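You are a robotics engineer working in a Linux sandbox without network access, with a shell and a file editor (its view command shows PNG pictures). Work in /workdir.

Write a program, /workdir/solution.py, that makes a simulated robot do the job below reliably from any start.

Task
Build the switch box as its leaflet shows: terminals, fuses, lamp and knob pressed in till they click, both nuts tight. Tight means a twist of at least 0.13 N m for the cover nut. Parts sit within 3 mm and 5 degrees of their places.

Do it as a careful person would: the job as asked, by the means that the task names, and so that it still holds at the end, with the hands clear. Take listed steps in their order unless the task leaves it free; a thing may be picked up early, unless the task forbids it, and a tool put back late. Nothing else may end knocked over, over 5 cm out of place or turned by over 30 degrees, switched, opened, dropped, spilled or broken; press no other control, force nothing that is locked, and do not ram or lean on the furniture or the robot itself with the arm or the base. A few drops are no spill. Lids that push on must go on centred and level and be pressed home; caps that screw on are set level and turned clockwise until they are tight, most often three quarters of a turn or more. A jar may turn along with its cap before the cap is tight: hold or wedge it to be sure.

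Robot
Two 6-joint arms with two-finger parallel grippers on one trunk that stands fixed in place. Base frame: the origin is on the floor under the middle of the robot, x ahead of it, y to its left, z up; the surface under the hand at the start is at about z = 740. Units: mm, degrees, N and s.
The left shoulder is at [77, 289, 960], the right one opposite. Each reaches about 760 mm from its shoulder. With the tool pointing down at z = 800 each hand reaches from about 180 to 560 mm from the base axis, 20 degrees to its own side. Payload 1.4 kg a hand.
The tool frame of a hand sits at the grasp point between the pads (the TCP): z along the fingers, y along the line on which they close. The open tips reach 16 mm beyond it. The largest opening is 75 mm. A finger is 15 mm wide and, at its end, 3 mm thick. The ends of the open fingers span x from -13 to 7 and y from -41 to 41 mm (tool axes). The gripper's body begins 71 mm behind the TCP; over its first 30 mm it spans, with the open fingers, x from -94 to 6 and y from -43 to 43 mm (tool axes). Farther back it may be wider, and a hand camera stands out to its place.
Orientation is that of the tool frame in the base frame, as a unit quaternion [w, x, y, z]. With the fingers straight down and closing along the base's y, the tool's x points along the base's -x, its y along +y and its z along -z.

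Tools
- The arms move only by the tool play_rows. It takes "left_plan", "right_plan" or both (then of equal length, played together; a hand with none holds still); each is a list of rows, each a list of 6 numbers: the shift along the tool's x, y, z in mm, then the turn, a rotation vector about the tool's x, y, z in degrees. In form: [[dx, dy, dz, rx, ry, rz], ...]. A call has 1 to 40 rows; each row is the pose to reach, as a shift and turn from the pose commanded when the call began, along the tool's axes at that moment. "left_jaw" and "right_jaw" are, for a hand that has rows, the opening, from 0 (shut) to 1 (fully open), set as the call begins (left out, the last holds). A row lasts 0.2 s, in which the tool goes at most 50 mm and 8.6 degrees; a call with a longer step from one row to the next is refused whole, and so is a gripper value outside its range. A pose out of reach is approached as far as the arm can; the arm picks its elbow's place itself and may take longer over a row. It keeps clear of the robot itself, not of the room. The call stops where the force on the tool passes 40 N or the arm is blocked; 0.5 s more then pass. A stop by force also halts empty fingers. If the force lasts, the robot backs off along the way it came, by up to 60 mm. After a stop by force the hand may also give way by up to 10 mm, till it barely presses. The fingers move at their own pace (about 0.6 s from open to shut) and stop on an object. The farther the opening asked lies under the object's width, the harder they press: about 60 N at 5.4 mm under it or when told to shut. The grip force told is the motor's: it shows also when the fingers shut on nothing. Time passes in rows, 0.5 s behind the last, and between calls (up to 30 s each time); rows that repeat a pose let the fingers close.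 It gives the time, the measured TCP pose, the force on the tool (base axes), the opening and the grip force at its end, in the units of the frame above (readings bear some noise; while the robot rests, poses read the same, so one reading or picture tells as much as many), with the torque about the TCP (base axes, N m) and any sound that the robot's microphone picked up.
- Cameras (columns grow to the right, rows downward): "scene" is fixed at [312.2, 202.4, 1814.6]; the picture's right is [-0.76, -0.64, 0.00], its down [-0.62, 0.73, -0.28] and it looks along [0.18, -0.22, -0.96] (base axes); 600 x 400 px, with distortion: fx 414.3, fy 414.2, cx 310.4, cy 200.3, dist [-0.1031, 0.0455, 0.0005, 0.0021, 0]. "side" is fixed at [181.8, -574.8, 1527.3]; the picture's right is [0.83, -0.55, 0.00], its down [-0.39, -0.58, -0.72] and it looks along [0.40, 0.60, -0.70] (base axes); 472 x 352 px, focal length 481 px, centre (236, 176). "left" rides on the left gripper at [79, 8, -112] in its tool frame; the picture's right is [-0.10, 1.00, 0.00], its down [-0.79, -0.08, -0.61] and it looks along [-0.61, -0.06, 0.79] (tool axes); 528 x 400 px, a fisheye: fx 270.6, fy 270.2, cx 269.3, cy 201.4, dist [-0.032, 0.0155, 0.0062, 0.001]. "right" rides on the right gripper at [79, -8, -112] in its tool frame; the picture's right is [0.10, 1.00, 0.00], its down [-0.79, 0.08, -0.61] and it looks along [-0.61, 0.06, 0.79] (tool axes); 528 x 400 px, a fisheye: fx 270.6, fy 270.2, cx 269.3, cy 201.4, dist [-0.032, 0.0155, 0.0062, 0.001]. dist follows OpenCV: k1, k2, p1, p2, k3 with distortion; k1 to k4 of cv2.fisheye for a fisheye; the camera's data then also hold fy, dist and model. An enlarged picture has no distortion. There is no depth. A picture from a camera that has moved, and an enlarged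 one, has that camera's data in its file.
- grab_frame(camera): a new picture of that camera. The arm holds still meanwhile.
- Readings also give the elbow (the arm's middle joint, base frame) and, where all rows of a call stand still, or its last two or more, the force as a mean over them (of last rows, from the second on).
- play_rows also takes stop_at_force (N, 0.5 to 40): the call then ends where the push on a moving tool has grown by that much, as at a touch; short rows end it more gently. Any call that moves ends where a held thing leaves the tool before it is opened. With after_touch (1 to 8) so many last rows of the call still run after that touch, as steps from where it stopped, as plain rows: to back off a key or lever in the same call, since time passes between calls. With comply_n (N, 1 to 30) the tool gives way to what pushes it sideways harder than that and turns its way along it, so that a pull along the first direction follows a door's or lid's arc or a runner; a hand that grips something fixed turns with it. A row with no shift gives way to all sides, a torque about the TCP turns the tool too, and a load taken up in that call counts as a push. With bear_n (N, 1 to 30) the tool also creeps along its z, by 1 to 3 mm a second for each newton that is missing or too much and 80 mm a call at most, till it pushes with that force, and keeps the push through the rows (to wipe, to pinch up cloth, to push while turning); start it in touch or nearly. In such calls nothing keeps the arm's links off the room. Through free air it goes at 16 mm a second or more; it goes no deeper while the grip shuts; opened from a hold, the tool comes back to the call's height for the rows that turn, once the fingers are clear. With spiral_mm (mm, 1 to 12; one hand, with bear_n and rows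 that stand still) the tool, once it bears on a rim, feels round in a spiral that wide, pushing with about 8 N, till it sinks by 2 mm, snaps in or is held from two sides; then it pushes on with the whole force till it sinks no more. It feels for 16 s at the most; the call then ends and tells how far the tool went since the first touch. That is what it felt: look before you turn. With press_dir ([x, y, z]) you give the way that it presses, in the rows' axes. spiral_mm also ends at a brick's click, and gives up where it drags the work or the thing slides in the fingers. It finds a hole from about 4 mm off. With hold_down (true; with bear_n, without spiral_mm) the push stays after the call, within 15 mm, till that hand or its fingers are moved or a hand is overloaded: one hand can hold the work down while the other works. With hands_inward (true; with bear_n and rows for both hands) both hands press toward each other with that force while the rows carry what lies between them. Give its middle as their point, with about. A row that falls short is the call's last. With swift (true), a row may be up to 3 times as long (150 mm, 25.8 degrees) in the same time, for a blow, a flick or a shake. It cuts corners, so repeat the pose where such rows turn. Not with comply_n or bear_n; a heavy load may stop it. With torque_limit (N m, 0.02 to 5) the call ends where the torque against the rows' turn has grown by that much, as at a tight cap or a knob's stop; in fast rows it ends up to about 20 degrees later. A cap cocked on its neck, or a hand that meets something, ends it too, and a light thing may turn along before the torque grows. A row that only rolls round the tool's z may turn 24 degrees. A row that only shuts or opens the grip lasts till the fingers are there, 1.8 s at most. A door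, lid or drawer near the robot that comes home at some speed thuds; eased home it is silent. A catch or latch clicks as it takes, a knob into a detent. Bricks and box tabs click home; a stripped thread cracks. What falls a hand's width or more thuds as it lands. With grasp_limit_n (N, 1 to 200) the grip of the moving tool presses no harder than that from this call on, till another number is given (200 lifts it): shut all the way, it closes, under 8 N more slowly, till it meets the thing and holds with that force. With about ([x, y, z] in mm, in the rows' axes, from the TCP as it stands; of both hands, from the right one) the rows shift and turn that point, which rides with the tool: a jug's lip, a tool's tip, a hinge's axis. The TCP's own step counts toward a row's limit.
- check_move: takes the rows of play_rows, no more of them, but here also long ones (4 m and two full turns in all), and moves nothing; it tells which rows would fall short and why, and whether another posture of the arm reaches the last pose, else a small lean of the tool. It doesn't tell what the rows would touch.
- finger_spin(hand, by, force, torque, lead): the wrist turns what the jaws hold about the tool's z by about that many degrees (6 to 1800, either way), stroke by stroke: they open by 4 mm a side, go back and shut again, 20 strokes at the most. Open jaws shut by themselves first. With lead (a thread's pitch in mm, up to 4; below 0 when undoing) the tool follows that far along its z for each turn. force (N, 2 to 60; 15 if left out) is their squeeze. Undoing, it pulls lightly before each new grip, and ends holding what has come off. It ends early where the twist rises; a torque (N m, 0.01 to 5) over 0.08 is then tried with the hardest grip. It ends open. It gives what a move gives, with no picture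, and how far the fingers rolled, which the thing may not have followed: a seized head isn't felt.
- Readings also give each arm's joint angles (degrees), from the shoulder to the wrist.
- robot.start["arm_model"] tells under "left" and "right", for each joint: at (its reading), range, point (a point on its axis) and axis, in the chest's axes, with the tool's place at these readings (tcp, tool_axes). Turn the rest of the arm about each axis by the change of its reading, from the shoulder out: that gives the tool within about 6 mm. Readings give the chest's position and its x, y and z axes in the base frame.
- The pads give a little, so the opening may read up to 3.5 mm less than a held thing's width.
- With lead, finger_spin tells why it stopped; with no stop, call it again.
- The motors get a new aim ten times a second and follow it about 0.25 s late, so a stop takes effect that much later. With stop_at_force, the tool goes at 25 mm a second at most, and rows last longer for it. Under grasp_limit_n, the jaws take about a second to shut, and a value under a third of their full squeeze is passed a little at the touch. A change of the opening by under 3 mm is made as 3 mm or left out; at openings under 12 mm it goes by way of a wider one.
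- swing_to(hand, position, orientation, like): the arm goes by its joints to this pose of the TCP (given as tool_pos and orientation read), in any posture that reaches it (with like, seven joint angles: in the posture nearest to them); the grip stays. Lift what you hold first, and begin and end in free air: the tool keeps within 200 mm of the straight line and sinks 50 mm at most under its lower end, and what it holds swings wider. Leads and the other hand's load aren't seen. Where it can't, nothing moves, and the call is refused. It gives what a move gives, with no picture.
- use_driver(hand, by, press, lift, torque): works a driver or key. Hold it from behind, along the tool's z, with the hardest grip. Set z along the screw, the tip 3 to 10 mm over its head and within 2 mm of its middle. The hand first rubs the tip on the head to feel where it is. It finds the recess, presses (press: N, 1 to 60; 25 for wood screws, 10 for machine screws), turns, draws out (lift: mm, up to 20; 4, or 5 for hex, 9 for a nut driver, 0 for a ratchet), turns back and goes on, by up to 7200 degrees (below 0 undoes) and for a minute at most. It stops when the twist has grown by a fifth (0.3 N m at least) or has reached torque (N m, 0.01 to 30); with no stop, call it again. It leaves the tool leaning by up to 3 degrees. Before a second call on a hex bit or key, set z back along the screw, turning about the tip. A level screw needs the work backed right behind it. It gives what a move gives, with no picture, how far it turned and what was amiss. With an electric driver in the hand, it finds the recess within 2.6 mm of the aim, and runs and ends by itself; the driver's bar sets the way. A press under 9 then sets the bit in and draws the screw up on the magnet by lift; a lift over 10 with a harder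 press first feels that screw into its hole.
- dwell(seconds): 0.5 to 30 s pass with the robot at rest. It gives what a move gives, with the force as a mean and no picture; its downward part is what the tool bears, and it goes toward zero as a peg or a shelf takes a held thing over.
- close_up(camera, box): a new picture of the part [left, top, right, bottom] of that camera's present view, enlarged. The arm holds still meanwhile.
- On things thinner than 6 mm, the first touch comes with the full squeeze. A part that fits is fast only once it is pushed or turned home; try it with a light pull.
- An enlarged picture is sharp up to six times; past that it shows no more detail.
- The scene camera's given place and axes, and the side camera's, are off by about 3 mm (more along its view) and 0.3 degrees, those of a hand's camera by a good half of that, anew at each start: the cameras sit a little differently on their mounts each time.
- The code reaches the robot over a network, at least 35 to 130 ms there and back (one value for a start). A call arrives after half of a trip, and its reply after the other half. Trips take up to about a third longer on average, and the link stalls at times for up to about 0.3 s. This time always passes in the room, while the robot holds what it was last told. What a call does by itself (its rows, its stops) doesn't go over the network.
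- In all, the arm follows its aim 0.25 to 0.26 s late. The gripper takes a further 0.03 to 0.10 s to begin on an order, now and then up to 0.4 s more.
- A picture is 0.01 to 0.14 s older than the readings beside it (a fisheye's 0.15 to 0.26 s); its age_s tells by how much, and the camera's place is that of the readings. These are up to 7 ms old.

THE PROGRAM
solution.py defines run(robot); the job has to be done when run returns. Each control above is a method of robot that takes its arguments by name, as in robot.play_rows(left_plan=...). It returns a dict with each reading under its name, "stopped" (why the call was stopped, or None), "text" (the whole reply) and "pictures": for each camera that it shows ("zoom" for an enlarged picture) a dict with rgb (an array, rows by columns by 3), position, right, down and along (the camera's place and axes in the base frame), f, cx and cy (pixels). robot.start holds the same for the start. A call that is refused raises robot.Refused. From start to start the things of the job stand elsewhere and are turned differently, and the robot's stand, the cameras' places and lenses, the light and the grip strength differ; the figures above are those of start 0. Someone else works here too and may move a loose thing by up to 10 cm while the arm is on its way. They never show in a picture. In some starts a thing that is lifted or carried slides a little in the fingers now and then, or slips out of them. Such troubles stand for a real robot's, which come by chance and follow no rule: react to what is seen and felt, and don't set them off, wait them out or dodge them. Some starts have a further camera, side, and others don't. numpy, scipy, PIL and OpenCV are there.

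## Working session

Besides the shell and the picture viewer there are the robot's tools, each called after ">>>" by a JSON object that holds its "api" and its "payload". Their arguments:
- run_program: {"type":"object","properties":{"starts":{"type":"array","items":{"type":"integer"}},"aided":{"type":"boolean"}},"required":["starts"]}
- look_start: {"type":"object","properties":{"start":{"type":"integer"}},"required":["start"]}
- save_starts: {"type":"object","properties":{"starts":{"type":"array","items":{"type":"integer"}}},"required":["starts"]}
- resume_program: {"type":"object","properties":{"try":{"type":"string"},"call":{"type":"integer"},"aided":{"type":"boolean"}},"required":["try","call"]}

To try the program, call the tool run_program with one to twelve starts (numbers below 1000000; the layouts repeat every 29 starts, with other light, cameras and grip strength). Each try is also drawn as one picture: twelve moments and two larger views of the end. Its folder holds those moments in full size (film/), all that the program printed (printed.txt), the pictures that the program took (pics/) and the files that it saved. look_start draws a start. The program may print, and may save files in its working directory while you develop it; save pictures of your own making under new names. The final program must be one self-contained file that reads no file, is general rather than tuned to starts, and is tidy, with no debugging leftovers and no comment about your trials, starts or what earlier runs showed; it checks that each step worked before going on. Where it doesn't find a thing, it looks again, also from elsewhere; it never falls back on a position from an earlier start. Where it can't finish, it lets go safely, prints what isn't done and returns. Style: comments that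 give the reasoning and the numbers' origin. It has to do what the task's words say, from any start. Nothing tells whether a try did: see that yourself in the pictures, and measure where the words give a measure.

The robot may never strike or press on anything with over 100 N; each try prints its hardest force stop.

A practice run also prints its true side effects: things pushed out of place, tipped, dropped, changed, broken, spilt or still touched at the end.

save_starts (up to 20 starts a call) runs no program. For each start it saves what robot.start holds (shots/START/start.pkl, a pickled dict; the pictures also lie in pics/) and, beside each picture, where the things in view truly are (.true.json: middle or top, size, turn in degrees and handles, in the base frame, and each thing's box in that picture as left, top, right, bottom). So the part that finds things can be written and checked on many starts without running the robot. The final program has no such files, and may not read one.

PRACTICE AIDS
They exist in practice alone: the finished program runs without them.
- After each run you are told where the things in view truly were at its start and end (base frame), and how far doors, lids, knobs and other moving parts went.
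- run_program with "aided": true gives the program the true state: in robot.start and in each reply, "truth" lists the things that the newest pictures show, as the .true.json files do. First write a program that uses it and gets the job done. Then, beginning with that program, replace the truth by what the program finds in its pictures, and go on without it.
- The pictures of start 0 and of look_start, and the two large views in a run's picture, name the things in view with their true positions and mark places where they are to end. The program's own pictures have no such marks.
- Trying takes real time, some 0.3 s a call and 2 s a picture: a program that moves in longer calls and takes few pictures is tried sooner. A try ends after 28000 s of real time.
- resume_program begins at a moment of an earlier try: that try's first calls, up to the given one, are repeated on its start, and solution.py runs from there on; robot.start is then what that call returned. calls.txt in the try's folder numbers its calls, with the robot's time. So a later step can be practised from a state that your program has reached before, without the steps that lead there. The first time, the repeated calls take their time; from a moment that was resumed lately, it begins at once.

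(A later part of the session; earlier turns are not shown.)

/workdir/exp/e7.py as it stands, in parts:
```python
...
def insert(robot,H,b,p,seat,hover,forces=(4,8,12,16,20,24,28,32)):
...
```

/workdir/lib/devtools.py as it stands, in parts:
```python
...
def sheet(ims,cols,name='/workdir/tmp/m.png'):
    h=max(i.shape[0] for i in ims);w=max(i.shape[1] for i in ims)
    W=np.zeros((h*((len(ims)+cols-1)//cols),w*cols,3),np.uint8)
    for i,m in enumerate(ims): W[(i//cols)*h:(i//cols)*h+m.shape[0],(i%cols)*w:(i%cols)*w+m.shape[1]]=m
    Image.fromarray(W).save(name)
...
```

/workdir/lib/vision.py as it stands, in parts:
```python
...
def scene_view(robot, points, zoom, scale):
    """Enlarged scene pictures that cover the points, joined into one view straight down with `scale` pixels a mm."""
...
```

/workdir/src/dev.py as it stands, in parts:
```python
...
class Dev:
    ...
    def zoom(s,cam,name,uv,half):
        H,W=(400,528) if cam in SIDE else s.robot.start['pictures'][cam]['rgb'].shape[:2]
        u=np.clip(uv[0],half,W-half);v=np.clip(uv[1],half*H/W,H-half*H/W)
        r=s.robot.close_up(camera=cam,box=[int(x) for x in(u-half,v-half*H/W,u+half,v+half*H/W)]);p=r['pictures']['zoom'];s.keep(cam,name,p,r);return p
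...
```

>>> {"api": "run_program", "payload": {"starts": [13,14,15,16,17,18,19,20,21,22,23,24], "aided": true}}

```text
start 13: the program ran to its end; ended at 5 s after 20 calls; force stops 0; side effects: none; picture: runs/019_start13/film.png
truly, at the start (base frame, mm): cable grommet middle [512.0, 200.0, 765.0], turned -105.0 degrees; cable grommet middle [393.0, 314.0, 765.0], turned -81.0 degrees; cover panel middle [606.0, 295.0, 776.0], turned -90.0 degrees; grey terminal middle [626.0, -273.0, 754.0], turned -92.0 degrees; blue terminal middle [326.0, -131.0, 747.0], turned -39.0 degrees; green terminal middle [419.0, -77.0, 759.0], turned -52.0 degrees; fuse carrier middle [541.0, -134.0, 761.0], turned 86.0 degrees; cover nut middle [456.0, 341.0, 759.0], turned -177.0 degrees; fuse carrier middle [510.0, -86.0, 761.0], turned -163.0 degrees; cover nut middle [371.0, -121.0, 759.0], turned -6.0 degrees; pilot lamp middle [556.0, -225.0, 768.0], turned 90.0 degrees; fluted knob middle [606.0, -92.0, 760.0], turned 101.0 degrees; switch box middle [521.0, 70.0, 781.0], turned -90.0 degrees; assembly board middle [521.0, 70.0, 752.0], turned -90.0 degrees
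truly, at the end (base frame, mm): cable grommet middle [512.0, 200.0, 765.0], turned -105.0 degrees; cable grommet middle [393.0, 314.0, 765.0], turned -81.0 degrees; cover panel middle [606.0, 295.0, 776.0], turned -90.0 degrees; grey terminal middle [626.0, -273.0, 754.0], turned -92.0 degrees; blue terminal middle [326.0, -131.0, 747.0], turned -39.0 degrees; green terminal middle [419.0, -77.0, 759.0], turned -52.0 degrees; fuse carrier middle [541.0, -134.0, 761.0], turned 86.0 degrees; cover nut middle [456.0, 341.0, 759.0], turned -177.0 degrees; fuse carrier middle [510.0, -86.0, 761.0], turned -163.0 degrees; cover nut middle [371.0, -121.0, 759.0], turned -6.0 degrees; pilot lamp middle [556.0, -225.0, 768.0], turned 90.0 degrees; fluted knob middle [606.0, -92.0, 760.0], turned 101.0 degrees; ear defenders middle [100.0, -800.0, 1001.0], turned 170.0 degrees; safety goggles middle [-100.0, -700.0, 997.0], turned -170.0 degrees; top tool cabinet drawer middle [-100.0, -667.0, 872.0], slid to 0.0 (shut 0.0, open 375.0); folded work shirt middle [490.0, 596.0, 769.0], turned -89.0 degrees
truly, parts that move: top tool cabinet drawer slides from 0 (shut) to 375 (open) mm: 0 at the start, 0 to 0 on the way, 0 at the end
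9.666266441345215

start 14: the program ran to its end; ended at 5 s after 27 calls; force stops 0; side effects: none; picture: runs/019_start14/film.png
truly, at the start (base frame, mm): cable grommet middle [503.0, 244.0, 765.0], turned -134.0 degrees; cable grommet middle [628.0, 103.0, 765.0], turned 74.0 degrees; cover panel middle [606.0, 345.0, 776.0], turned -90.0 degrees; grey terminal middle [356.0, -196.0, 757.0], turned 180.0 degrees; blue terminal middle [409.0, -110.0, 759.0], turned -42.0 degrees; green terminal middle [335.0, -20.0, 747.0], turned 24.0 degrees; fuse carrier middle [556.0, -55.0, 768.0], turned -90.0 degrees; cover nut middle [462.0, 432.0, 759.0], turned 172.0 degrees; fuse carrier middle [619.0, -116.0, 761.0], turned 162.0 degrees; cover nut middle [436.0, -38.0, 759.0], turned 100.0 degrees; pilot lamp middle [556.0, -175.0, 768.0], turned 90.0 degrees; fluted knob middle [461.0, -86.0, 760.0], turned 12.0 degrees; switch box middle [521.0, 120.0, 781.0], turned -90.0 degrees; assembly board middle [521.0, 120.0, 752.0], turned -90.0 degrees; top tool cabinet drawer middle [-100.0, -617.0, 872.0], slid to 0.0 (shut 0.0, open 375.0)
truly, at the end (base frame, mm): cable grommet middle [503.0, 244.0, 765.0], turned -134.0 degrees; cable grommet middle [628.0, 103.0, 765.0], turned 74.0 degrees; cover panel middle [606.0, 345.0, 776.0], turned -90.0 degrees; grey terminal middle [356.0, -196.0, 757.0], turned 180.0 degrees; blue terminal middle [409.0, -110.0, 759.0], turned -42.0 degrees; green terminal middle [335.0, -20.0, 747.0], turned 24.0 degrees; fuse carrier middle [556.0, -55.0, 768.0], turned -90.0 degrees; cover nut middle [462.0, 432.0, 759.0], turned 172.0 degrees; fuse carrier middle [619.0, -116.0, 761.0], turned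 162.0 degrees; cover nut middle [436.0, -38.0, 759.0], turned 100.0 degrees; pilot lamp middle [556.0, -175.0, 768.0], turned 90.0 degrees; fluted knob middle [461.0, -86.0, 760.0], turned 12.0 degrees; ear defenders middle [100.0, -750.0, 1001.0], turned 170.0 degrees; safety goggles middle [-100.0, -650.0, 997.0], turned -170.0 degrees; top tool cabinet drawer middle [-100.0, -617.0, 872.0], slid to 0.0 (shut 0.0, open 375.0); second tool cabinet drawer middle [-100.0, -617.0, 779.0], slid to 0.0 (shut 0.0, open 375.0)
truly, parts that move: top tool cabinet drawer slides from 0 (shut) to 375 (open) mm: 0 at the start, 0 to 0 on the way, 0 at the end; second tool cabinet drawer slides from 0 (shut) to 375 (open) mm: 0 at the start, 0 to 0 on the way, 0 at the end
14.258906841278076

start 15: the program ran to its end; ended at 6 s after 28 calls; force stops 0; side effects: none; picture: runs/019_start15/film.png
truly, at the start (base frame, mm): cable grommet middle [382.0, 218.0, 765.0], turned 14.0 degrees; cable grommet middle [410.0, -60.0, 765.0], turned -151.0 degrees; cover panel middle [606.0, 245.0, 776.0], turned -90.0 degrees; grey terminal middle [356.0, -254.0, 757.0], turned 180.0 degrees; blue terminal middle [375.0, -197.0, 759.0], turned 69.0 degrees; green terminal middle [345.0, -129.0, 754.0], turned -180.0 degrees; fuse carrier middle [604.0, -134.0, 761.0], turned 88.0 degrees; cover nut middle [448.0, 295.0, 759.0], turned 179.0 degrees; fuse carrier middle [556.0, -215.0, 768.0], turned -90.0 degrees; cover nut middle [325.0, -214.0, 747.0], turned -152.0 degrees; pilot lamp middle [556.0, -275.0, 768.0], turned 90.0 degrees; fluted knob middle [489.0, -200.0, 760.0], turned -165.0 degrees; switch box middle [521.0, 20.0, 781.0], turned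 -90.0 degrees; assembly board middle [521.0, 20.0, 752.0], turned -90.0 degrees
truly, at the end (base frame, mm): cable grommet middle [382.0, 218.0, 765.0], turned 14.0 degrees; cable grommet middle [410.0, -60.0, 765.0], turned -151.0 degrees; cover panel middle [606.0, 245.0, 776.0], turned -90.0 degrees; grey terminal middle [356.0, -254.0, 757.0], turned 180.0 degrees; blue terminal middle [375.0, -197.0, 759.0], turned 69.0 degrees; green terminal middle [345.0, -129.0, 754.0], turned -180.0 degrees; fuse carrier middle [604.0, -134.0, 761.0], turned 88.0 degrees; cover nut middle [448.0, 295.0, 759.0], turned 179.0 degrees; fuse carrier middle [556.0, -215.0, 768.0], turned -90.0 degrees; cover nut middle [325.0, -214.0, 747.0], turned -152.0 degrees; pilot lamp middle [556.0, -275.0, 768.0], turned 90.0 degrees; fluted knob middle [489.0, -200.0, 760.0], turned -165.0 degrees; ear defenders middle [100.0, -850.0, 1001.0], turned 170.0 degrees; safety goggles middle [-100.0, -750.0, 997.0], turned -170.0 degrees; folded work shirt middle [490.0, 546.0, 769.0], turned -89.0 degrees; top tool cabinet drawer middle [-100.0, -717.0, 872.0], slid to 0.0 (shut 0.0, open 375.0)
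truly, parts that move: top tool cabinet drawer slides from 0 (shut) to 375 (open) mm: 0 at the start, 0 to 0 on the way, 0 at the end
14.742084503173828

start 16: the program ran to its end; ended at 6 s after 21 calls; force stops 0; side effects: none; picture: runs/019_start16/film.png
truly, at the start (base frame, mm): cable grommet middle [390.0, 130.0, 765.0], turned -11.0 degrees; cable grommet middle [346.0, 182.0, 758.0], turned 82.0 degrees; cover panel middle [606.0, 345.0, 776.0], turned -90.0 degrees; grey terminal middle [648.0, -219.0, 756.0], turned -90.0 degrees; blue terminal middle [345.0, -66.0, 754.0], turned 180.0 degrees; green terminal middle [407.0, -31.0, 759.0], turned -147.0 degrees; fuse carrier middle [607.0, -43.0, 761.0], turned 59.0 degrees; cover nut middle [420.0, 389.0, 759.0], turned 87.0 degrees; fuse carrier middle [556.0, -115.0, 768.0], turned -90.0 degrees; cover nut middle [491.0, -115.0, 759.0], turned 90.0 degrees; pilot lamp middle [556.0, -175.0, 768.0], turned 90.0 degrees; fluted knob middle [492.0, -31.0, 760.0], turned 173.0 degrees; switch box middle [521.0, 120.0, 781.0], turned -90.0 degrees; assembly board middle [521.0, 120.0, 752.0], turned -90.0 degrees
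truly, at the end (base frame, mm): cable grommet middle [390.0, 130.0, 765.0], turned -11.0 degrees; cable grommet middle [346.0, 182.0, 758.0], turned 82.0 degrees; cover panel middle [606.0, 345.0, 776.0], turned -90.0 degrees; grey terminal middle [648.0, -219.0, 756.0], turned -90.0 degrees; blue terminal middle [345.0, -66.0, 754.0], turned 180.0 degrees; green terminal middle [407.0, -31.0, 759.0], turned -147.0 degrees; fuse carrier middle [607.0, -43.0, 761.0], turned 59.0 degrees; cover nut middle [420.0, 389.0, 759.0], turned 87.0 degrees; fuse carrier middle [556.0, -115.0, 768.0], turned -90.0 degrees; cover nut middle [491.0, -115.0, 759.0], turned 90.0 degrees; pilot lamp middle [556.0, -175.0, 768.0], turned 90.0 degrees; fluted knob middle [492.0, -31.0, 760.0], turned 173.0 degrees; ear defenders middle [100.0, -750.0, 1001.0], turned 170.0 degrees; safety goggles middle [-100.0, -650.0, 997.0], turned -170.0 degrees; top tool cabinet drawer middle [-100.0, -617.0, 872.0], slid to 0.0 (shut 0.0, open 375.0); second tool cabinet drawer middle [-100.0, -617.0, 779.0], slid to 0.0 (shut 0.0, open 375.0)
truly, parts that move: top tool cabinet drawer slides from 0 (shut) to 375 (open) mm: 0 at the start, 0 to 0 on the way, 0 at the end; second tool cabinet drawer slides from 0 (shut) to 375 (open) mm: 0 at the start, 0 to 0 on the way, 0 at the end
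14.869708061218262

start 17: the program ran to its end; ended at 6 s after 23 calls; force stops 0; side effects: none; picture: runs/019_start17/film.png
truly, at the start (base frame, mm): cable grommet middle [393.0, 173.0, 765.0], turned -46.0 degrees; cable grommet middle [612.0, 123.0, 765.0], turned 115.0 degrees; cover panel middle [606.0, 245.0, 776.0], turned -90.0 degrees; grey terminal middle [627.0, -273.0, 759.0], turned -139.0 degrees; blue terminal middle [591.0, -129.0, 759.0], turned 60.0 degrees; green terminal middle [360.0, -155.0, 759.0], turned -170.0 degrees; fuse carrier middle [327.0, -227.0, 749.0], turned -141.0 degrees; cover nut middle [424.0, 379.0, 747.0], turned -71.0 degrees; fuse carrier middle [480.0, -147.0, 761.0], turned 157.0 degrees; cover nut middle [410.0, -159.0, 759.0], turned -123.0 degrees; pilot lamp middle [556.0, -275.0, 768.0], turned 90.0 degrees; fluted knob middle [538.0, -122.0, 760.0], turned 164.0 degrees; switch box middle [521.0, 20.0, 781.0], turned -90.0 degrees; assembly board middle [521.0, 20.0, 752.0], turned -90.0 degrees
truly, at the end (base frame, mm): cable grommet middle [393.0, 173.0, 765.0], turned -46.0 degrees; cable grommet middle [612.0, 123.0, 765.0], turned 115.0 degrees; cover panel middle [606.0, 245.0, 776.0], turned -90.0 degrees; grey terminal middle [627.0, -273.0, 759.0], turned -139.0 degrees; blue terminal middle [591.0, -129.0, 759.0], turned 60.0 degrees; green terminal middle [360.0, -155.0, 759.0], turned -170.0 degrees; fuse carrier middle [327.0, -227.0, 749.0], turned -141.0 degrees; cover nut middle [424.0, 379.0, 747.0], turned -71.0 degrees; fuse carrier middle [480.0, -147.0, 761.0], turned 157.0 degrees; cover nut middle [410.0, -159.0, 759.0], turned -123.0 degrees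; pilot lamp middle [556.0, -275.0, 768.0], turned 90.0 degrees; fluted knob middle [538.0, -122.0, 760.0], turned 164.0 degrees; ear defenders middle [100.0, -850.0, 1001.0], turned 170.0 degrees; safety goggles middle [-100.0, -750.0, 997.0], turned -170.0 degrees; folded work shirt middle [490.0, 546.0, 769.0], turned -89.0 degrees; top tool cabinet drawer middle [-100.0, -717.0, 872.0], slid to 0.0 (shut 0.0, open 375.0)
truly, parts that move: top tool cabinet drawer slides from 0 (shut) to 375 (open) mm: 0 at the start, 0 to 0 on the way, 0 at the end
12.15175747871399

start 18: the program ran to its end; ended at 6 s after 23 calls; force stops 0; side effects: none; picture: runs/019_start18/film.png
truly, at the start (base frame, mm): cable grommet middle [466.0, 232.0, 765.0], turned 90.0 degrees; cable grommet middle [401.0, 62.0, 765.0], turned 119.0 degrees; cover panel middle [606.0, 345.0, 776.0], turned -90.0 degrees; grey terminal middle [638.0, -206.0, 759.0], turned -97.0 degrees; blue terminal middle [341.0, -43.0, 747.0], turned 163.0 degrees; green terminal middle [353.0, -118.0, 756.0], turned 180.0 degrees; fuse carrier middle [605.0, -104.0, 761.0], turned -66.0 degrees; cover nut middle [391.0, 408.0, 759.0], turned 151.0 degrees; fuse carrier middle [422.0, -74.0, 761.0], turned -9.0 degrees; cover nut middle [491.0, -115.0, 759.0], turned 90.0 degrees; pilot lamp middle [556.0, -175.0, 768.0], turned 90.0 degrees; fluted knob middle [488.0, -50.0, 760.0], turned 90.0 degrees; switch box middle [521.0, 120.0, 781.0], turned -90.0 degrees; ear defenders middle [100.0, -750.0, 1001.0], turned 170.0 degrees; assembly board middle [521.0, 120.0, 752.0], turned -90.0 degrees; top tool cabinet drawer middle [-100.0, -617.0, 872.0], slid to 0.0 (shut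 0.0, open 375.0)
truly, at the end (base frame, mm): cable grommet middle [466.0, 232.0, 765.0], turned 90.0 degrees; cable grommet middle [401.0, 62.0, 765.0], turned 119.0 degrees; cover panel middle [606.0, 345.0, 776.0], turned -90.0 degrees; grey terminal middle [638.0, -206.0, 759.0], turned -97.0 degrees; blue terminal middle [341.0, -43.0, 747.0], turned 163.0 degrees; green terminal middle [353.0, -118.0, 756.0], turned 180.0 degrees; fuse carrier middle [605.0, -104.0, 761.0], turned -66.0 degrees; cover nut middle [391.0, 408.0, 759.0], turned 151.0 degrees; fuse carrier middle [422.0, -74.0, 761.0], turned -9.0 degrees; cover nut middle [491.0, -115.0, 759.0], turned 90.0 degrees; pilot lamp middle [556.0, -175.0, 768.0], turned 90.0 degrees; fluted knob middle [488.0, -50.0, 760.0], turned 90.0 degrees; ear defenders middle [100.0, -750.0, 1001.0], turned 170.0 degrees; safety goggles middle [-100.0, -650.0, 997.0], turned -170.0 degrees; top tool cabinet drawer middle [-100.0, -617.0, 872.0], slid to 0.0 (shut 0.0, open 375.0); folded work shirt middle [490.0, 646.0, 769.0], turned -89.0 degrees
truly, parts that move: top tool cabinet drawer slides from 0 (shut) to 375 (open) mm: 0 at the start, 0 to 0 on the way, 0 at the end; second tool cabinet drawer slides from 0 (shut) to 375 (open) mm: 0 at the start, 0 to 0 on the way, 0 at the end
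15.524991512298584

start 19: the program ran to its end; ended at 5 s after 24 calls; force stops 0; side effects: none; picture: runs/019_start19/film.png
truly, at the start (base frame, mm): cable grommet middle [465.0, 306.0, 765.0], turned 140.0 degrees; cable grommet middle [423.0, 7.0, 765.0], turned 14.0 degrees; cover panel middle [606.0, 295.0, 776.0], turned -90.0 degrees; grey terminal middle [602.0, -231.0, 759.0], turned 109.0 degrees; blue terminal middle [506.0, -172.0, 759.0], turned 24.0 degrees; green terminal middle [605.0, -82.0, 759.0], turned -16.0 degrees; fuse carrier middle [404.0, -161.0, 761.0], turned 165.0 degrees; cover nut middle [399.0, 337.0, 759.0], turned -19.0 degrees; fuse carrier middle [340.0, -166.0, 755.0], turned -180.0 degrees; cover nut middle [427.0, -102.0, 759.0], turned -84.0 degrees; pilot lamp middle [556.0, -225.0, 768.0], turned 90.0 degrees; fluted knob middle [488.0, -100.0, 760.0], turned 90.0 degrees; switch box middle [521.0, 70.0, 781.0], turned -90.0 degrees; assembly board middle [521.0, 70.0, 752.0], turned -90.0 degrees
truly, at the end (base frame, mm): cable grommet middle [465.0, 306.0, 765.0], turned 140.0 degrees; cable grommet middle [423.0, 7.0, 765.0], turned 14.0 degrees; cover panel middle [606.0, 295.0, 776.0], turned -90.0 degrees; grey terminal middle [602.0, -231.0, 759.0], turned 109.0 degrees; blue terminal middle [506.0, -172.0, 759.0], turned 24.0 degrees; green terminal middle [605.0, -82.0, 759.0], turned -16.0 degrees; fuse carrier middle [404.0, -161.0, 761.0], turned 165.0 degrees; cover nut middle [399.0, 337.0, 759.0], turned -19.0 degrees; fuse carrier middle [340.0, -166.0, 755.0], turned -180.0 degrees; cover nut middle [427.0, -102.0, 759.0], turned -84.0 degrees; pilot lamp middle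 [556.0, -225.0, 768.0], turned 90.0 degrees; fluted knob middle [488.0, -100.0, 760.0], turned 90.0 degrees; ear defenders middle [100.0, -800.0, 1001.0], turned 170.0 degrees; safety goggles middle [-100.0, -700.0, 997.0], turned -170.0 degrees; top tool cabinet drawer middle [-100.0, -667.0, 872.0], slid to 0.0 (shut 0.0, open 375.0); folded work shirt middle [489.0, 596.0, 769.0], turned -89.0 degrees
truly, parts that move: top tool cabinet drawer slides from 0 (shut) to 375 (open) mm: 0 at the start, 0 to 0 on the way, 0 at the end
15.417691707611084

start 20: the program ran to its end; ended at 4 s after 16 calls; force stops 0; side effects: none; picture: runs/019_start20/film.png
truly, at the start (base frame, mm): cable grommet middle [519.0, 230.0, 765.0], turned -59.0 degrees; cable grommet middle [458.0, 160.0, 765.0], turned -61.0 degrees; cover panel middle [606.0, 245.0, 776.0], turned -90.0 degrees; grey terminal middle [639.0, -298.0, 759.0], turned -25.0 degrees; blue terminal middle [481.0, -150.0, 759.0], turned 86.0 degrees; green terminal middle [345.0, -127.0, 754.0], turned -180.0 degrees; fuse carrier middle [345.0, -174.0, 756.0], turned 180.0 degrees; cover nut middle [404.0, 325.0, 759.0], turned -67.0 degrees; fuse carrier middle [478.0, -219.0, 761.0], turned 132.0 degrees; cover nut middle [557.0, -181.0, 759.0], turned -3.0 degrees; pilot lamp middle [556.0, -275.0, 768.0], turned 90.0 degrees; fluted knob middle [593.0, -133.0, 760.0], turned 92.0 degrees; switch box middle [521.0, 20.0, 781.0], turned -90.0 degrees; assembly board middle [521.0, 20.0, 752.0], turned -90.0 degrees; ear defenders middle [100.0, -850.0, 1001.0], turned 170.0 degrees; safety goggles middle [-100.0, -750.0, 997.0], turned -170.0 degrees
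truly, at the end (base frame, mm): cable grommet middle [519.0, 230.0, 765.0], turned -59.0 degrees; cable grommet middle [458.0, 160.0, 765.0], turned -61.0 degrees; cover panel middle [606.0, 245.0, 776.0], turned -90.0 degrees; grey terminal middle [639.0, -298.0, 759.0], turned -25.0 degrees; blue terminal middle [481.0, -150.0, 759.0], turned 86.0 degrees; green terminal middle [345.0, -127.0, 754.0], turned -180.0 degrees; fuse carrier middle [345.0, -174.0, 756.0], turned 180.0 degrees; cover nut middle [404.0, 325.0, 759.0], turned -67.0 degrees; fuse carrier middle [478.0, -219.0, 761.0], turned 132.0 degrees; cover nut middle [557.0, -181.0, 759.0], turned -3.0 degrees; pilot lamp middle [556.0, -275.0, 768.0], turned 90.0 degrees; fluted knob middle [593.0, -133.0, 760.0], turned 92.0 degrees; ear defenders middle [100.0, -850.0, 1001.0], turned 170.0 degrees; safety goggles middle [-100.0, -750.0, 997.0], turned -170.0 degrees; folded work shirt middle [489.0, 546.0, 769.0], turned -89.0 degrees; top tool cabinet drawer middle [-100.0, -717.0, 872.0], slid to 0.0 (shut 0.0, open 375.0)
truly, parts that move: top tool cabinet drawer slides from 0 (shut) to 375 (open) mm: 0 at the start, 0 to 0 on the way, 0 at the end
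9.090954780578613

start 21: the program ran to its end; ended at 5 s after 23 calls; force stops 0; side effects: none; picture: runs/019_start21/film.png
truly, at the start (base frame, mm): cable grommet middle [665.0, 57.0, 765.0], turned 166.0 degrees; cable grommet middle [393.0, 119.0, 765.0], turned 66.0 degrees; cover panel middle [606.0, 295.0, 776.0], turned -90.0 degrees; grey terminal middle [348.0, -214.0, 755.0], turned -180.0 degrees; blue terminal middle [617.0, -170.0, 759.0], turned 178.0 degrees; green terminal middle [378.0, -109.0, 759.0], turned 73.0 degrees; fuse carrier middle [534.0, -74.0, 761.0], turned -66.0 degrees; cover nut middle [396.0, 373.0, 759.0], turned -57.0 degrees; fuse carrier middle [536.0, -164.0, 768.0], turned 84.0 degrees; cover nut middle [432.0, -103.0, 759.0], turned 155.0 degrees; pilot lamp middle [556.0, -225.0, 768.0], turned 90.0 degrees; fluted knob middle [480.0, -110.0, 760.0], turned -133.0 degrees; folded work shirt middle [489.0, 596.0, 769.0], turned -89.0 degrees; folded work shirt middle [506.0, 601.0, 749.0], turned -91.0 degrees; switch box middle [521.0, 70.0, 781.0], turned -90.0 degrees; assembly board middle [521.0, 70.0, 752.0], turned -90.0 degrees
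truly, at the end (base frame, mm): cable grommet middle [665.0, 57.0, 765.0], turned 166.0 degrees; cable grommet middle [393.0, 119.0, 765.0], turned 66.0 degrees; cover panel middle [606.0, 295.0, 776.0], turned -90.0 degrees; grey terminal middle [348.0, -214.0, 755.0], turned -180.0 degrees; blue terminal middle [617.0, -170.0, 759.0], turned 178.0 degrees; green terminal middle [378.0, -109.0, 759.0], turned 73.0 degrees; fuse carrier middle [534.0, -74.0, 761.0], turned -66.0 degrees; cover nut middle [396.0, 373.0, 759.0], turned -57.0 degrees; fuse carrier middle [536.0, -164.0, 768.0], turned 84.0 degrees; cover nut middle [432.0, -103.0, 759.0], turned 155.0 degrees; pilot lamp middle [556.0, -225.0, 768.0], turned 90.0 degrees; fluted knob middle [480.0, -110.0, 760.0], turned -133.0 degrees; ear defenders middle [100.0, -800.0, 1001.0], turned 170.0 degrees; safety goggles middle [-100.0, -700.0, 997.0], turned -170.0 degrees; top tool cabinet drawer middle [-100.0, -667.0, 872.0], slid to 0.0 (shut 0.0, open 375.0); folded work shirt middle [489.0, 596.0, 769.0], turned -89.0 degrees
truly, parts that move: top tool cabinet drawer slides from 0 (shut) to 375 (open) mm: 0 at the start, 0 to 0 on the way, 0 at the end
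14.754465341567993

start 22: the program ran to its end; ended at 6 s after 25 calls; force stops 0; side effects: none; picture: runs/019_start22/film.png
truly, at the start (base frame, mm): cable grommet middle [644.0, 187.0, 765.0], turned 96.0 degrees; cable grommet middle [406.0, 354.0, 765.0], turned -129.0 degrees; cover panel middle [606.0, 345.0, 776.0], turned -90.0 degrees; grey terminal middle [625.0, -175.0, 759.0], turned 162.0 degrees; blue terminal middle [346.0, -33.0, 754.0], turned -180.0 degrees; green terminal middle [366.0, -112.0, 759.0], turned 176.0 degrees; fuse carrier middle [431.0, -37.0, 761.0], turned 150.0 degrees; cover nut middle [433.0, 449.0, 759.0], turned -122.0 degrees; fuse carrier middle [556.0, -115.0, 768.0], turned -90.0 degrees; cover nut middle [425.0, -101.0, 759.0], turned 138.0 degrees; pilot lamp middle [556.0, -175.0, 768.0], turned 90.0 degrees; fluted knob middle [486.0, -106.0, 760.0], turned -134.0 degrees; switch box middle [521.0, 120.0, 781.0], turned -90.0 degrees; assembly board middle [521.0, 120.0, 752.0], turned -90.0 degrees
truly, at the end (base frame, mm): cable grommet middle [644.0, 187.0, 765.0], turned 96.0 degrees; cable grommet middle [406.0, 354.0, 765.0], turned -129.0 degrees; cover panel middle [606.0, 345.0, 776.0], turned -90.0 degrees; grey terminal middle [625.0, -175.0, 759.0], turned 162.0 degrees; blue terminal middle [346.0, -33.0, 754.0], turned -180.0 degrees; green terminal middle [366.0, -112.0, 759.0], turned 176.0 degrees; fuse carrier middle [431.0, -37.0, 761.0], turned 150.0 degrees; cover nut middle [433.0, 449.0, 759.0], turned -122.0 degrees; fuse carrier middle [556.0, -115.0, 768.0], turned -90.0 degrees; cover nut middle [425.0, -101.0, 759.0], turned 138.0 degrees; pilot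 lamp middle [556.0, -175.0, 768.0], turned 90.0 degrees; fluted knob middle [486.0, -106.0, 760.0], turned -134.0 degrees; ear defenders middle [100.0, -750.0, 1001.0], turned 170.0 degrees; safety goggles middle [-100.0, -650.0, 997.0], turned -170.0 degrees; top tool cabinet drawer middle [-100.0, -617.0, 872.0], slid to 0.0 (shut 0.0, open 375.0); folded work shirt middle [489.0, 646.0, 769.0], turned -89.0 degrees
truly, parts that move: top tool cabinet drawer slides from 0 (shut) to 375 (open) mm: 0 at the start, 0 to 0 on the way, 0 at the end
15.393316745758057

start 23: the program ran to its end; ended at 5 s after 19 calls; force stops 0; side effects: none; picture: runs/019_start23/film.png
truly, at the start (base frame, mm): cable grommet middle [399.0, 201.0, 765.0], turned -52.0 degrees; cable grommet middle [439.0, 301.0, 765.0], turned -79.0 degrees; cover panel middle [606.0, 345.0, 776.0], turned -90.0 degrees; grey terminal middle [606.0, -206.0, 759.0], turned -45.0 degrees; blue terminal middle [402.0, -68.0, 759.0], turned -120.0 degrees; green terminal middle [494.0, -23.0, 759.0], turned 160.0 degrees; fuse carrier middle [601.0, -58.0, 761.0], turned -68.0 degrees; cover nut middle [467.0, 413.0, 759.0], turned -21.0 degrees; fuse carrier middle [556.0, -115.0, 768.0], turned -90.0 degrees; cover nut middle [334.0, -88.0, 747.0], turned -25.0 degrees; pilot lamp middle [556.0, -175.0, 768.0], turned 90.0 degrees; fluted knob middle [480.0, -116.0, 760.0], turned 15.0 degrees; switch box middle [521.0, 120.0, 781.0], turned -90.0 degrees; assembly board middle [521.0, 120.0, 752.0], turned -90.0 degrees
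truly, at the end (base frame, mm): cable grommet middle [399.0, 201.0, 765.0], turned -52.0 degrees; cable grommet middle [439.0, 301.0, 765.0], turned -79.0 degrees; cover panel middle [606.0, 345.0, 776.0], turned -90.0 degrees; grey terminal middle [606.0, -206.0, 759.0], turned -45.0 degrees; blue terminal middle [402.0, -68.0, 759.0], turned -120.0 degrees; green terminal middle [494.0, -23.0, 759.0], turned 160.0 degrees; fuse carrier middle [601.0, -58.0, 761.0], turned -68.0 degrees; cover nut middle [467.0, 413.0, 759.0], turned -21.0 degrees; fuse carrier middle [556.0, -115.0, 768.0], turned -90.0 degrees; cover nut middle [334.0, -88.0, 747.0], turned -25.0 degrees; pilot lamp middle [556.0, -175.0, 768.0], turned 90.0 degrees; fluted knob middle [480.0, -116.0, 760.0], turned 15.0 degrees; ear defenders middle [100.0, -750.0, 1001.0], turned 170.0 degrees; safety goggles middle [-100.0, -650.0, 997.0], turned -170.0 degrees; top tool cabinet drawer middle [-100.0, -617.0, 872.0], slid to 0.0 (shut 0.0, open 375.0); second tool cabinet drawer middle [-100.0, -617.0, 779.0], slid to 0.0 (shut 0.0, open 375.0)
truly, parts that move: top tool cabinet drawer slides from 0 (shut) to 375 (open) mm: 0 at the start, 0 to 0 on the way, 0 at the end; second tool cabinet drawer slides from 0 (shut) to 375 (open) mm: 0 at the start, 0 to 0 on the way, 0 at the end
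12.573179721832275

start 24: the program ran to its end; ended at 5 s after 18 calls; force stops 0; side effects: none; picture: runs/019_start24/film.png
truly, at the start (base frame, mm): cable grommet middle [397.0, 162.0, 765.0], turned -127.0 degrees; cable grommet middle [371.0, -40.0, 765.0], turned 118.0 degrees; cover panel middle [606.0, 195.0, 776.0], turned -90.0 degrees; grey terminal middle [622.0, -301.0, 759.0], turned 133.0 degrees; blue terminal middle [331.0, -180.0, 747.0], turned 136.0 degrees; green terminal middle [511.0, -192.0, 759.0], turned 99.0 degrees; fuse carrier middle [622.0, -220.0, 761.0], turned 70.0 degrees; cover nut middle [438.0, 292.0, 759.0], turned 176.0 degrees; fuse carrier middle [443.0, -226.0, 761.0], turned 91.0 degrees; cover nut middle [322.0, -260.0, 747.0], turned 72.0 degrees; pilot lamp middle [556.0, -325.0, 768.0], turned 90.0 degrees; fluted knob middle [451.0, -177.0, 760.0], turned -180.0 degrees; switch box middle [521.0, -30.0, 781.0], turned -90.0 degrees; assembly board middle [521.0, -30.0, 752.0], turned -90.0 degrees
truly, at the end (base frame, mm): cable grommet middle [397.0, 162.0, 765.0], turned -127.0 degrees; cable grommet middle [371.0, -40.0, 765.0], turned 118.0 degrees; cover panel middle [606.0, 195.0, 776.0], turned -90.0 degrees; grey terminal middle [622.0, -301.0, 759.0], turned 133.0 degrees; blue terminal middle [331.0, -180.0, 747.0], turned 136.0 degrees; green terminal middle [511.0, -192.0, 759.0], turned 99.0 degrees; fuse carrier middle [622.0, -220.0, 761.0], turned 70.0 degrees; cover nut middle [438.0, 292.0, 759.0], turned 176.0 degrees; fuse carrier middle [443.0, -226.0, 761.0], turned 91.0 degrees; cover nut middle [322.0, -260.0, 747.0], turned 72.0 degrees; pilot lamp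 middle [556.0, -325.0, 768.0], turned 90.0 degrees; fluted knob middle [451.0, -177.0, 760.0], turned -180.0 degrees; folded work shirt middle [490.0, 496.0, 769.0], turned -89.0 degrees; ear defenders middle [100.0, -900.0, 1001.0], turned 170.0 degrees; folded work shirt middle [507.0, 501.0, 749.0], turned -91.0 degrees; safety goggles middle [-100.0, -800.0, 997.0], turned -170.0 degrees
11.626241445541382
```

>>> {"api": "run_program", "payload": {"starts": [25,26,27,28,33], "aided": true}}

```text
start 25: the program ran to its end; ended at 5 s after 20 calls; force stops 0; side effects: none; picture: runs/020_start25/film.png
truly, at the start (base frame, mm): cable grommet middle [385.0, -129.0, 765.0], turned 142.0 degrees; cable grommet middle [615.0, 20.0, 765.0], turned 78.0 degrees; cover panel middle [606.0, 145.0, 776.0], turned -90.0 degrees; grey terminal middle [637.0, -356.0, 759.0], turned -47.0 degrees; blue terminal middle [541.0, -223.0, 759.0], turned -93.0 degrees; green terminal middle [396.0, -254.0, 759.0], turned 12.0 degrees; fuse carrier middle [478.0, -253.0, 761.0], turned 128.0 degrees; cover nut middle [423.0, 186.0, 759.0], turned 55.0 degrees; fuse carrier middle [619.0, -238.0, 761.0], turned 154.0 degrees; cover nut middle [491.0, -315.0, 759.0], turned 90.0 degrees; pilot lamp middle [556.0, -375.0, 768.0], turned 90.0 degrees; fluted knob middle [345.0, -289.0, 748.0], turned 81.0 degrees; switch box middle [521.0, -80.0, 781.0], turned -90.0 degrees; assembly board middle [521.0, -80.0, 752.0], turned -90.0 degrees
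truly, at the end (base frame, mm): cable grommet middle [385.0, -129.0, 765.0], turned 142.0 degrees; cable grommet middle [615.0, 20.0, 765.0], turned 78.0 degrees; cover panel middle [606.0, 145.0, 776.0], turned -90.0 degrees; grey terminal middle [637.0, -356.0, 759.0], turned -47.0 degrees; blue terminal middle [541.0, -223.0, 759.0], turned -93.0 degrees; green terminal middle [396.0, -254.0, 759.0], turned 12.0 degrees; fuse carrier middle [478.0, -253.0, 761.0], turned 128.0 degrees; cover nut middle [423.0, 186.0, 759.0], turned 55.0 degrees; fuse carrier middle [619.0, -238.0, 761.0], turned 154.0 degrees; cover nut middle [491.0, -315.0, 759.0], turned 90.0 degrees; pilot lamp middle [556.0, -375.0, 768.0], turned 90.0 degrees; fluted knob middle [345.0, -289.0, 748.0], turned 81.0 degrees; folded work shirt middle [490.0, 446.0, 769.0], turned -89.0 degrees; folded work shirt middle [507.0, 451.0, 749.0], turned -91.0 degrees
11.895519971847534

start 26: the program ran to its end; ended at 6 s after 20 calls; force stops 0; side effects: none; picture: runs/020_start26/film.png
truly, at the start (base frame, mm): cable grommet middle [408.0, 33.0, 765.0], turned -151.0 degrees; cable grommet middle [408.0, 327.0, 765.0], turned -94.0 degrees; cover panel middle [606.0, 345.0, 776.0], turned -90.0 degrees; grey terminal middle [650.0, -88.0, 759.0], turned 62.0 degrees; blue terminal middle [421.0, -120.0, 766.0], turned -90.0 degrees; green terminal middle [436.0, -62.0, 759.0], turned -21.0 degrees; fuse carrier middle [333.0, -93.0, 754.0], turned -173.0 degrees; cover nut middle [487.0, 437.0, 759.0], turned -170.0 degrees; fuse carrier middle [537.0, -86.0, 761.0], turned 97.0 degrees; cover nut middle [592.0, -62.0, 759.0], turned 174.0 degrees; pilot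 lamp middle [556.0, -175.0, 768.0], turned 90.0 degrees; fluted knob middle [322.0, -24.0, 748.0], turned -104.0 degrees; switch box middle [521.0, 120.0, 781.0], turned -90.0 degrees; assembly board middle [521.0, 120.0, 752.0], turned -90.0 degrees
truly, at the end (base frame, mm): cable grommet middle [408.0, 33.0, 765.0], turned -151.0 degrees; cable grommet middle [408.0, 327.0, 765.0], turned -94.0 degrees; cover panel middle [606.0, 345.0, 776.0], turned -90.0 degrees; grey terminal middle [650.0, -88.0, 759.0], turned 62.0 degrees; blue terminal middle [421.0, -120.0, 766.0], turned -90.0 degrees; green terminal middle [436.0, -62.0, 759.0], turned -21.0 degrees; fuse carrier middle [333.0, -93.0, 754.0], turned -173.0 degrees; cover nut middle [487.0, 437.0, 759.0], turned -170.0 degrees; fuse carrier middle [537.0, -86.0, 761.0], turned 97.0 degrees; cover nut middle [592.0, -62.0, 759.0], turned 174.0 degrees; pilot lamp middle [556.0, -175.0, 768.0], turned 90.0 degrees; fluted knob middle [322.0, -24.0, 748.0], turned -104.0 degrees; ear defenders middle [100.0, -750.0, 1001.0], turned 170.0 degrees; safety goggles middle [-100.0, -650.0, 997.0], turned -170.0 degrees; top tool cabinet drawer middle [-100.0, -617.0, 872.0], slid to 0.0 (shut 0.0, open 375.0); second tool cabinet drawer middle [-100.0, -617.0, 779.0], slid to 0.0 (shut 0.0, open 375.0)
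truly, parts that move: top tool cabinet drawer slides from 0 (shut) to 375 (open) mm: 0 at the start, 0 to 0 on the way, 0 at the end; second tool cabinet drawer slides from 0 (shut) to 375 (open) mm: 0 at the start, 0 to 0 on the way, 0 at the end
11.981609106063843

start 27: the program ran to its end; ended at 5 s after 19 calls; force stops 0; side effects: none; picture: runs/020_start27/film.png
truly, at the start (base frame, mm): cable grommet middle [335.0, 53.0, 746.0], turned 47.0 degrees; cable grommet middle [517.0, 290.0, 765.0], turned -14.0 degrees; cover panel middle [606.0, 295.0, 776.0], turned -90.0 degrees; grey terminal middle [645.0, -81.0, 759.0], turned 138.0 degrees; blue terminal middle [324.0, -150.0, 747.0], turned -128.0 degrees; green terminal middle [471.0, -142.0, 759.0], turned -159.0 degrees; fuse carrier middle [544.0, -76.0, 761.0], turned 89.0 degrees; cover nut middle [457.0, 353.0, 759.0], turned 106.0 degrees; fuse carrier middle [602.0, -168.0, 761.0], turned 34.0 degrees; cover nut middle [365.0, -80.0, 759.0], turned -105.0 degrees; pilot lamp middle [556.0, -225.0, 768.0], turned 90.0 degrees; fluted knob middle [415.0, -166.0, 760.0], turned 5.0 degrees; switch box middle [521.0, 70.0, 781.0], turned -90.0 degrees; assembly board middle [521.0, 70.0, 752.0], turned -90.0 degrees
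truly, at the end (base frame, mm): cable grommet middle [335.0, 53.0, 746.0], turned 47.0 degrees; cable grommet middle [517.0, 290.0, 765.0], turned -14.0 degrees; cover panel middle [606.0, 295.0, 776.0], turned -90.0 degrees; grey terminal middle [645.0, -81.0, 759.0], turned 138.0 degrees; blue terminal middle [324.0, -150.0, 747.0], turned -128.0 degrees; green terminal middle [471.0, -142.0, 759.0], turned -159.0 degrees; fuse carrier middle [544.0, -76.0, 761.0], turned 89.0 degrees; cover nut middle [457.0, 353.0, 759.0], turned 106.0 degrees; fuse carrier middle [602.0, -168.0, 761.0], turned 34.0 degrees; cover nut middle [365.0, -80.0, 759.0], turned -105.0 degrees; pilot lamp middle [556.0, -225.0, 768.0], turned 90.0 degrees; fluted knob middle [415.0, -166.0, 760.0], turned 5.0 degrees; ear defenders middle [100.0, -800.0, 1001.0], turned 170.0 degrees; safety goggles middle [-100.0, -700.0, 997.0], turned -170.0 degrees; top tool cabinet drawer middle [-100.0, -667.0, 872.0], slid to 0.0 (shut 0.0, open 375.0); folded work shirt middle [489.0, 596.0, 769.0], turned -89.0 degrees
truly, parts that move: top tool cabinet drawer slides from 0 (shut) to 375 (open) mm: 0 at the start, 0 to 0 on the way, 0 at the end
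10.246149063110352

start 28: the program ran to its end; ended at 5 s after 26 calls; force stops 0; side effects: none; picture: runs/020_start28/film.png
truly, at the start (base frame, mm): cable grommet middle [419.0, 164.0, 765.0], turned -141.0 degrees; cable grommet middle [429.0, 263.0, 765.0], turned -95.0 degrees; cover panel middle [606.0, 245.0, 776.0], turned -90.0 degrees; grey terminal middle [628.0, -145.0, 759.0], turned -120.0 degrees; blue terminal middle [528.0, -188.0, 759.0], turned 99.0 degrees; green terminal middle [388.0, -172.0, 759.0], turned -146.0 degrees; fuse carrier middle [328.0, -174.0, 749.0], turned -153.0 degrees; cover nut middle [488.0, 341.0, 759.0], turned 174.0 degrees; fuse carrier middle [585.0, -204.0, 761.0], turned -151.0 degrees; cover nut middle [391.0, -121.0, 759.0], turned 47.0 degrees; pilot lamp middle [556.0, -275.0, 768.0], turned 90.0 degrees; fluted knob middle [442.0, -168.0, 760.0], turned 157.0 degrees; folded work shirt middle [489.0, 546.0, 769.0], turned -89.0 degrees; folded work shirt middle [506.0, 551.0, 749.0], turned -91.0 degrees; switch box middle [521.0, 20.0, 781.0], turned -90.0 degrees; assembly board middle [521.0, 20.0, 752.0], turned -90.0 degrees
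truly, at the end (base frame, mm): cable grommet middle [419.0, 164.0, 765.0], turned -141.0 degrees; cable grommet middle [429.0, 263.0, 765.0], turned -95.0 degrees; cover panel middle [606.0, 245.0, 776.0], turned -90.0 degrees; grey terminal middle [628.0, -145.0, 759.0], turned -120.0 degrees; blue terminal middle [528.0, -188.0, 759.0], turned 99.0 degrees; green terminal middle [388.0, -172.0, 759.0], turned -146.0 degrees; fuse carrier middle [328.0, -174.0, 749.0], turned -153.0 degrees; cover nut middle [488.0, 341.0, 759.0], turned 174.0 degrees; fuse carrier middle [585.0, -204.0, 761.0], turned -151.0 degrees; cover nut middle [391.0, -121.0, 759.0], turned 47.0 degrees; pilot lamp middle [556.0, -275.0, 768.0], turned 90.0 degrees; fluted knob middle [442.0, -168.0, 760.0], turned 157.0 degrees; ear defenders middle [100.0, -850.0, 1001.0], turned 170.0 degrees; safety goggles middle [-100.0, -750.0, 997.0], turned -170.0 degrees; folded work shirt middle [489.0, 546.0, 769.0], turned -89.0 degrees; top tool cabinet drawer middle [-100.0, -717.0, 872.0], slid to 0.0 (shut 0.0, open 375.0)
truly, parts that move: top tool cabinet drawer slides from 0 (shut) to 375 (open) mm: 0 at the start, 0 to 0 on the way, 0 at the end
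12.078884363174438

start 33: the program ran to its end; ended at 5 s after 20 calls; force stops 0; side effects: none; picture: runs/020_start33/film.png
truly, at the start (base frame, mm): cable grommet middle [433.0, 115.0, 765.0], turned 141.0 degrees; cable grommet middle [484.0, 311.0, 765.0], turned -60.0 degrees; cover panel middle [606.0, 295.0, 776.0], turned -90.0 degrees; grey terminal middle [624.0, -101.0, 759.0], turned -156.0 degrees; blue terminal middle [332.0, -158.0, 747.0], turned 170.0 degrees; green terminal middle [433.0, -144.0, 759.0], turned 75.0 degrees; fuse carrier middle [556.0, -105.0, 768.0], turned -90.0 degrees; cover nut middle [389.0, 342.0, 759.0], turned -80.0 degrees; fuse carrier middle [491.0, -138.0, 761.0], turned 89.0 degrees; cover nut middle [345.0, -87.0, 751.0], turned 86.0 degrees; pilot lamp middle [556.0, -225.0, 768.0], turned 90.0 degrees; fluted knob middle [381.0, -160.0, 760.0], turned -9.0 degrees; switch box middle [521.0, 70.0, 781.0], turned -90.0 degrees; assembly board middle [521.0, 70.0, 752.0], turned -90.0 degrees
truly, at the end (base frame, mm): cable grommet middle [433.0, 115.0, 765.0], turned 141.0 degrees; cable grommet middle [484.0, 311.0, 765.0], turned -60.0 degrees; cover panel middle [606.0, 295.0, 776.0], turned -90.0 degrees; grey terminal middle [624.0, -101.0, 759.0], turned -156.0 degrees; blue terminal middle [332.0, -158.0, 747.0], turned 170.0 degrees; green terminal middle [433.0, -144.0, 759.0], turned 75.0 degrees; fuse carrier middle [556.0, -105.0, 768.0], turned -90.0 degrees; cover nut middle [389.0, 342.0, 759.0], turned -80.0 degrees; fuse carrier middle [491.0, -138.0, 761.0], turned 89.0 degrees; cover nut middle [345.0, -87.0, 751.0], turned 86.0 degrees; pilot lamp middle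 [556.0, -225.0, 768.0], turned 90.0 degrees; fluted knob middle [381.0, -160.0, 760.0], turned -9.0 degrees; ear defenders middle [100.0, -800.0, 1001.0], turned 170.0 degrees; safety goggles middle [-100.0, -700.0, 997.0], turned -170.0 degrees; top tool cabinet drawer middle [-100.0, -667.0, 872.0], slid to 0.0 (shut 0.0, open 375.0); folded work shirt middle [490.0, 596.0, 769.0], turned -89.0 degrees
truly, parts that move: top tool cabinet drawer slides from 0 (shut) to 375 (open) mm: 0 at the start, 0 to 0 on the way, 0 at the end
11.619739532470703
```

```bash
cd /workdir
python3 - <<'E'
import sys;sys.path.insert(0,'lib')
from devtools import *
ims=[]
for d in sorted(glob.glob('runs/01[789]_*')+glob.glob('runs/020_*')):
    f=sorted(glob.glob(d+'/pics/*zoom.png'))[-1];im=Image.open(f).convert('RGB').resize((300,200),Image.LANCZOS);ims.append(np.array(im))
sheet(ims,6)
E
```

```text
(no output)
```

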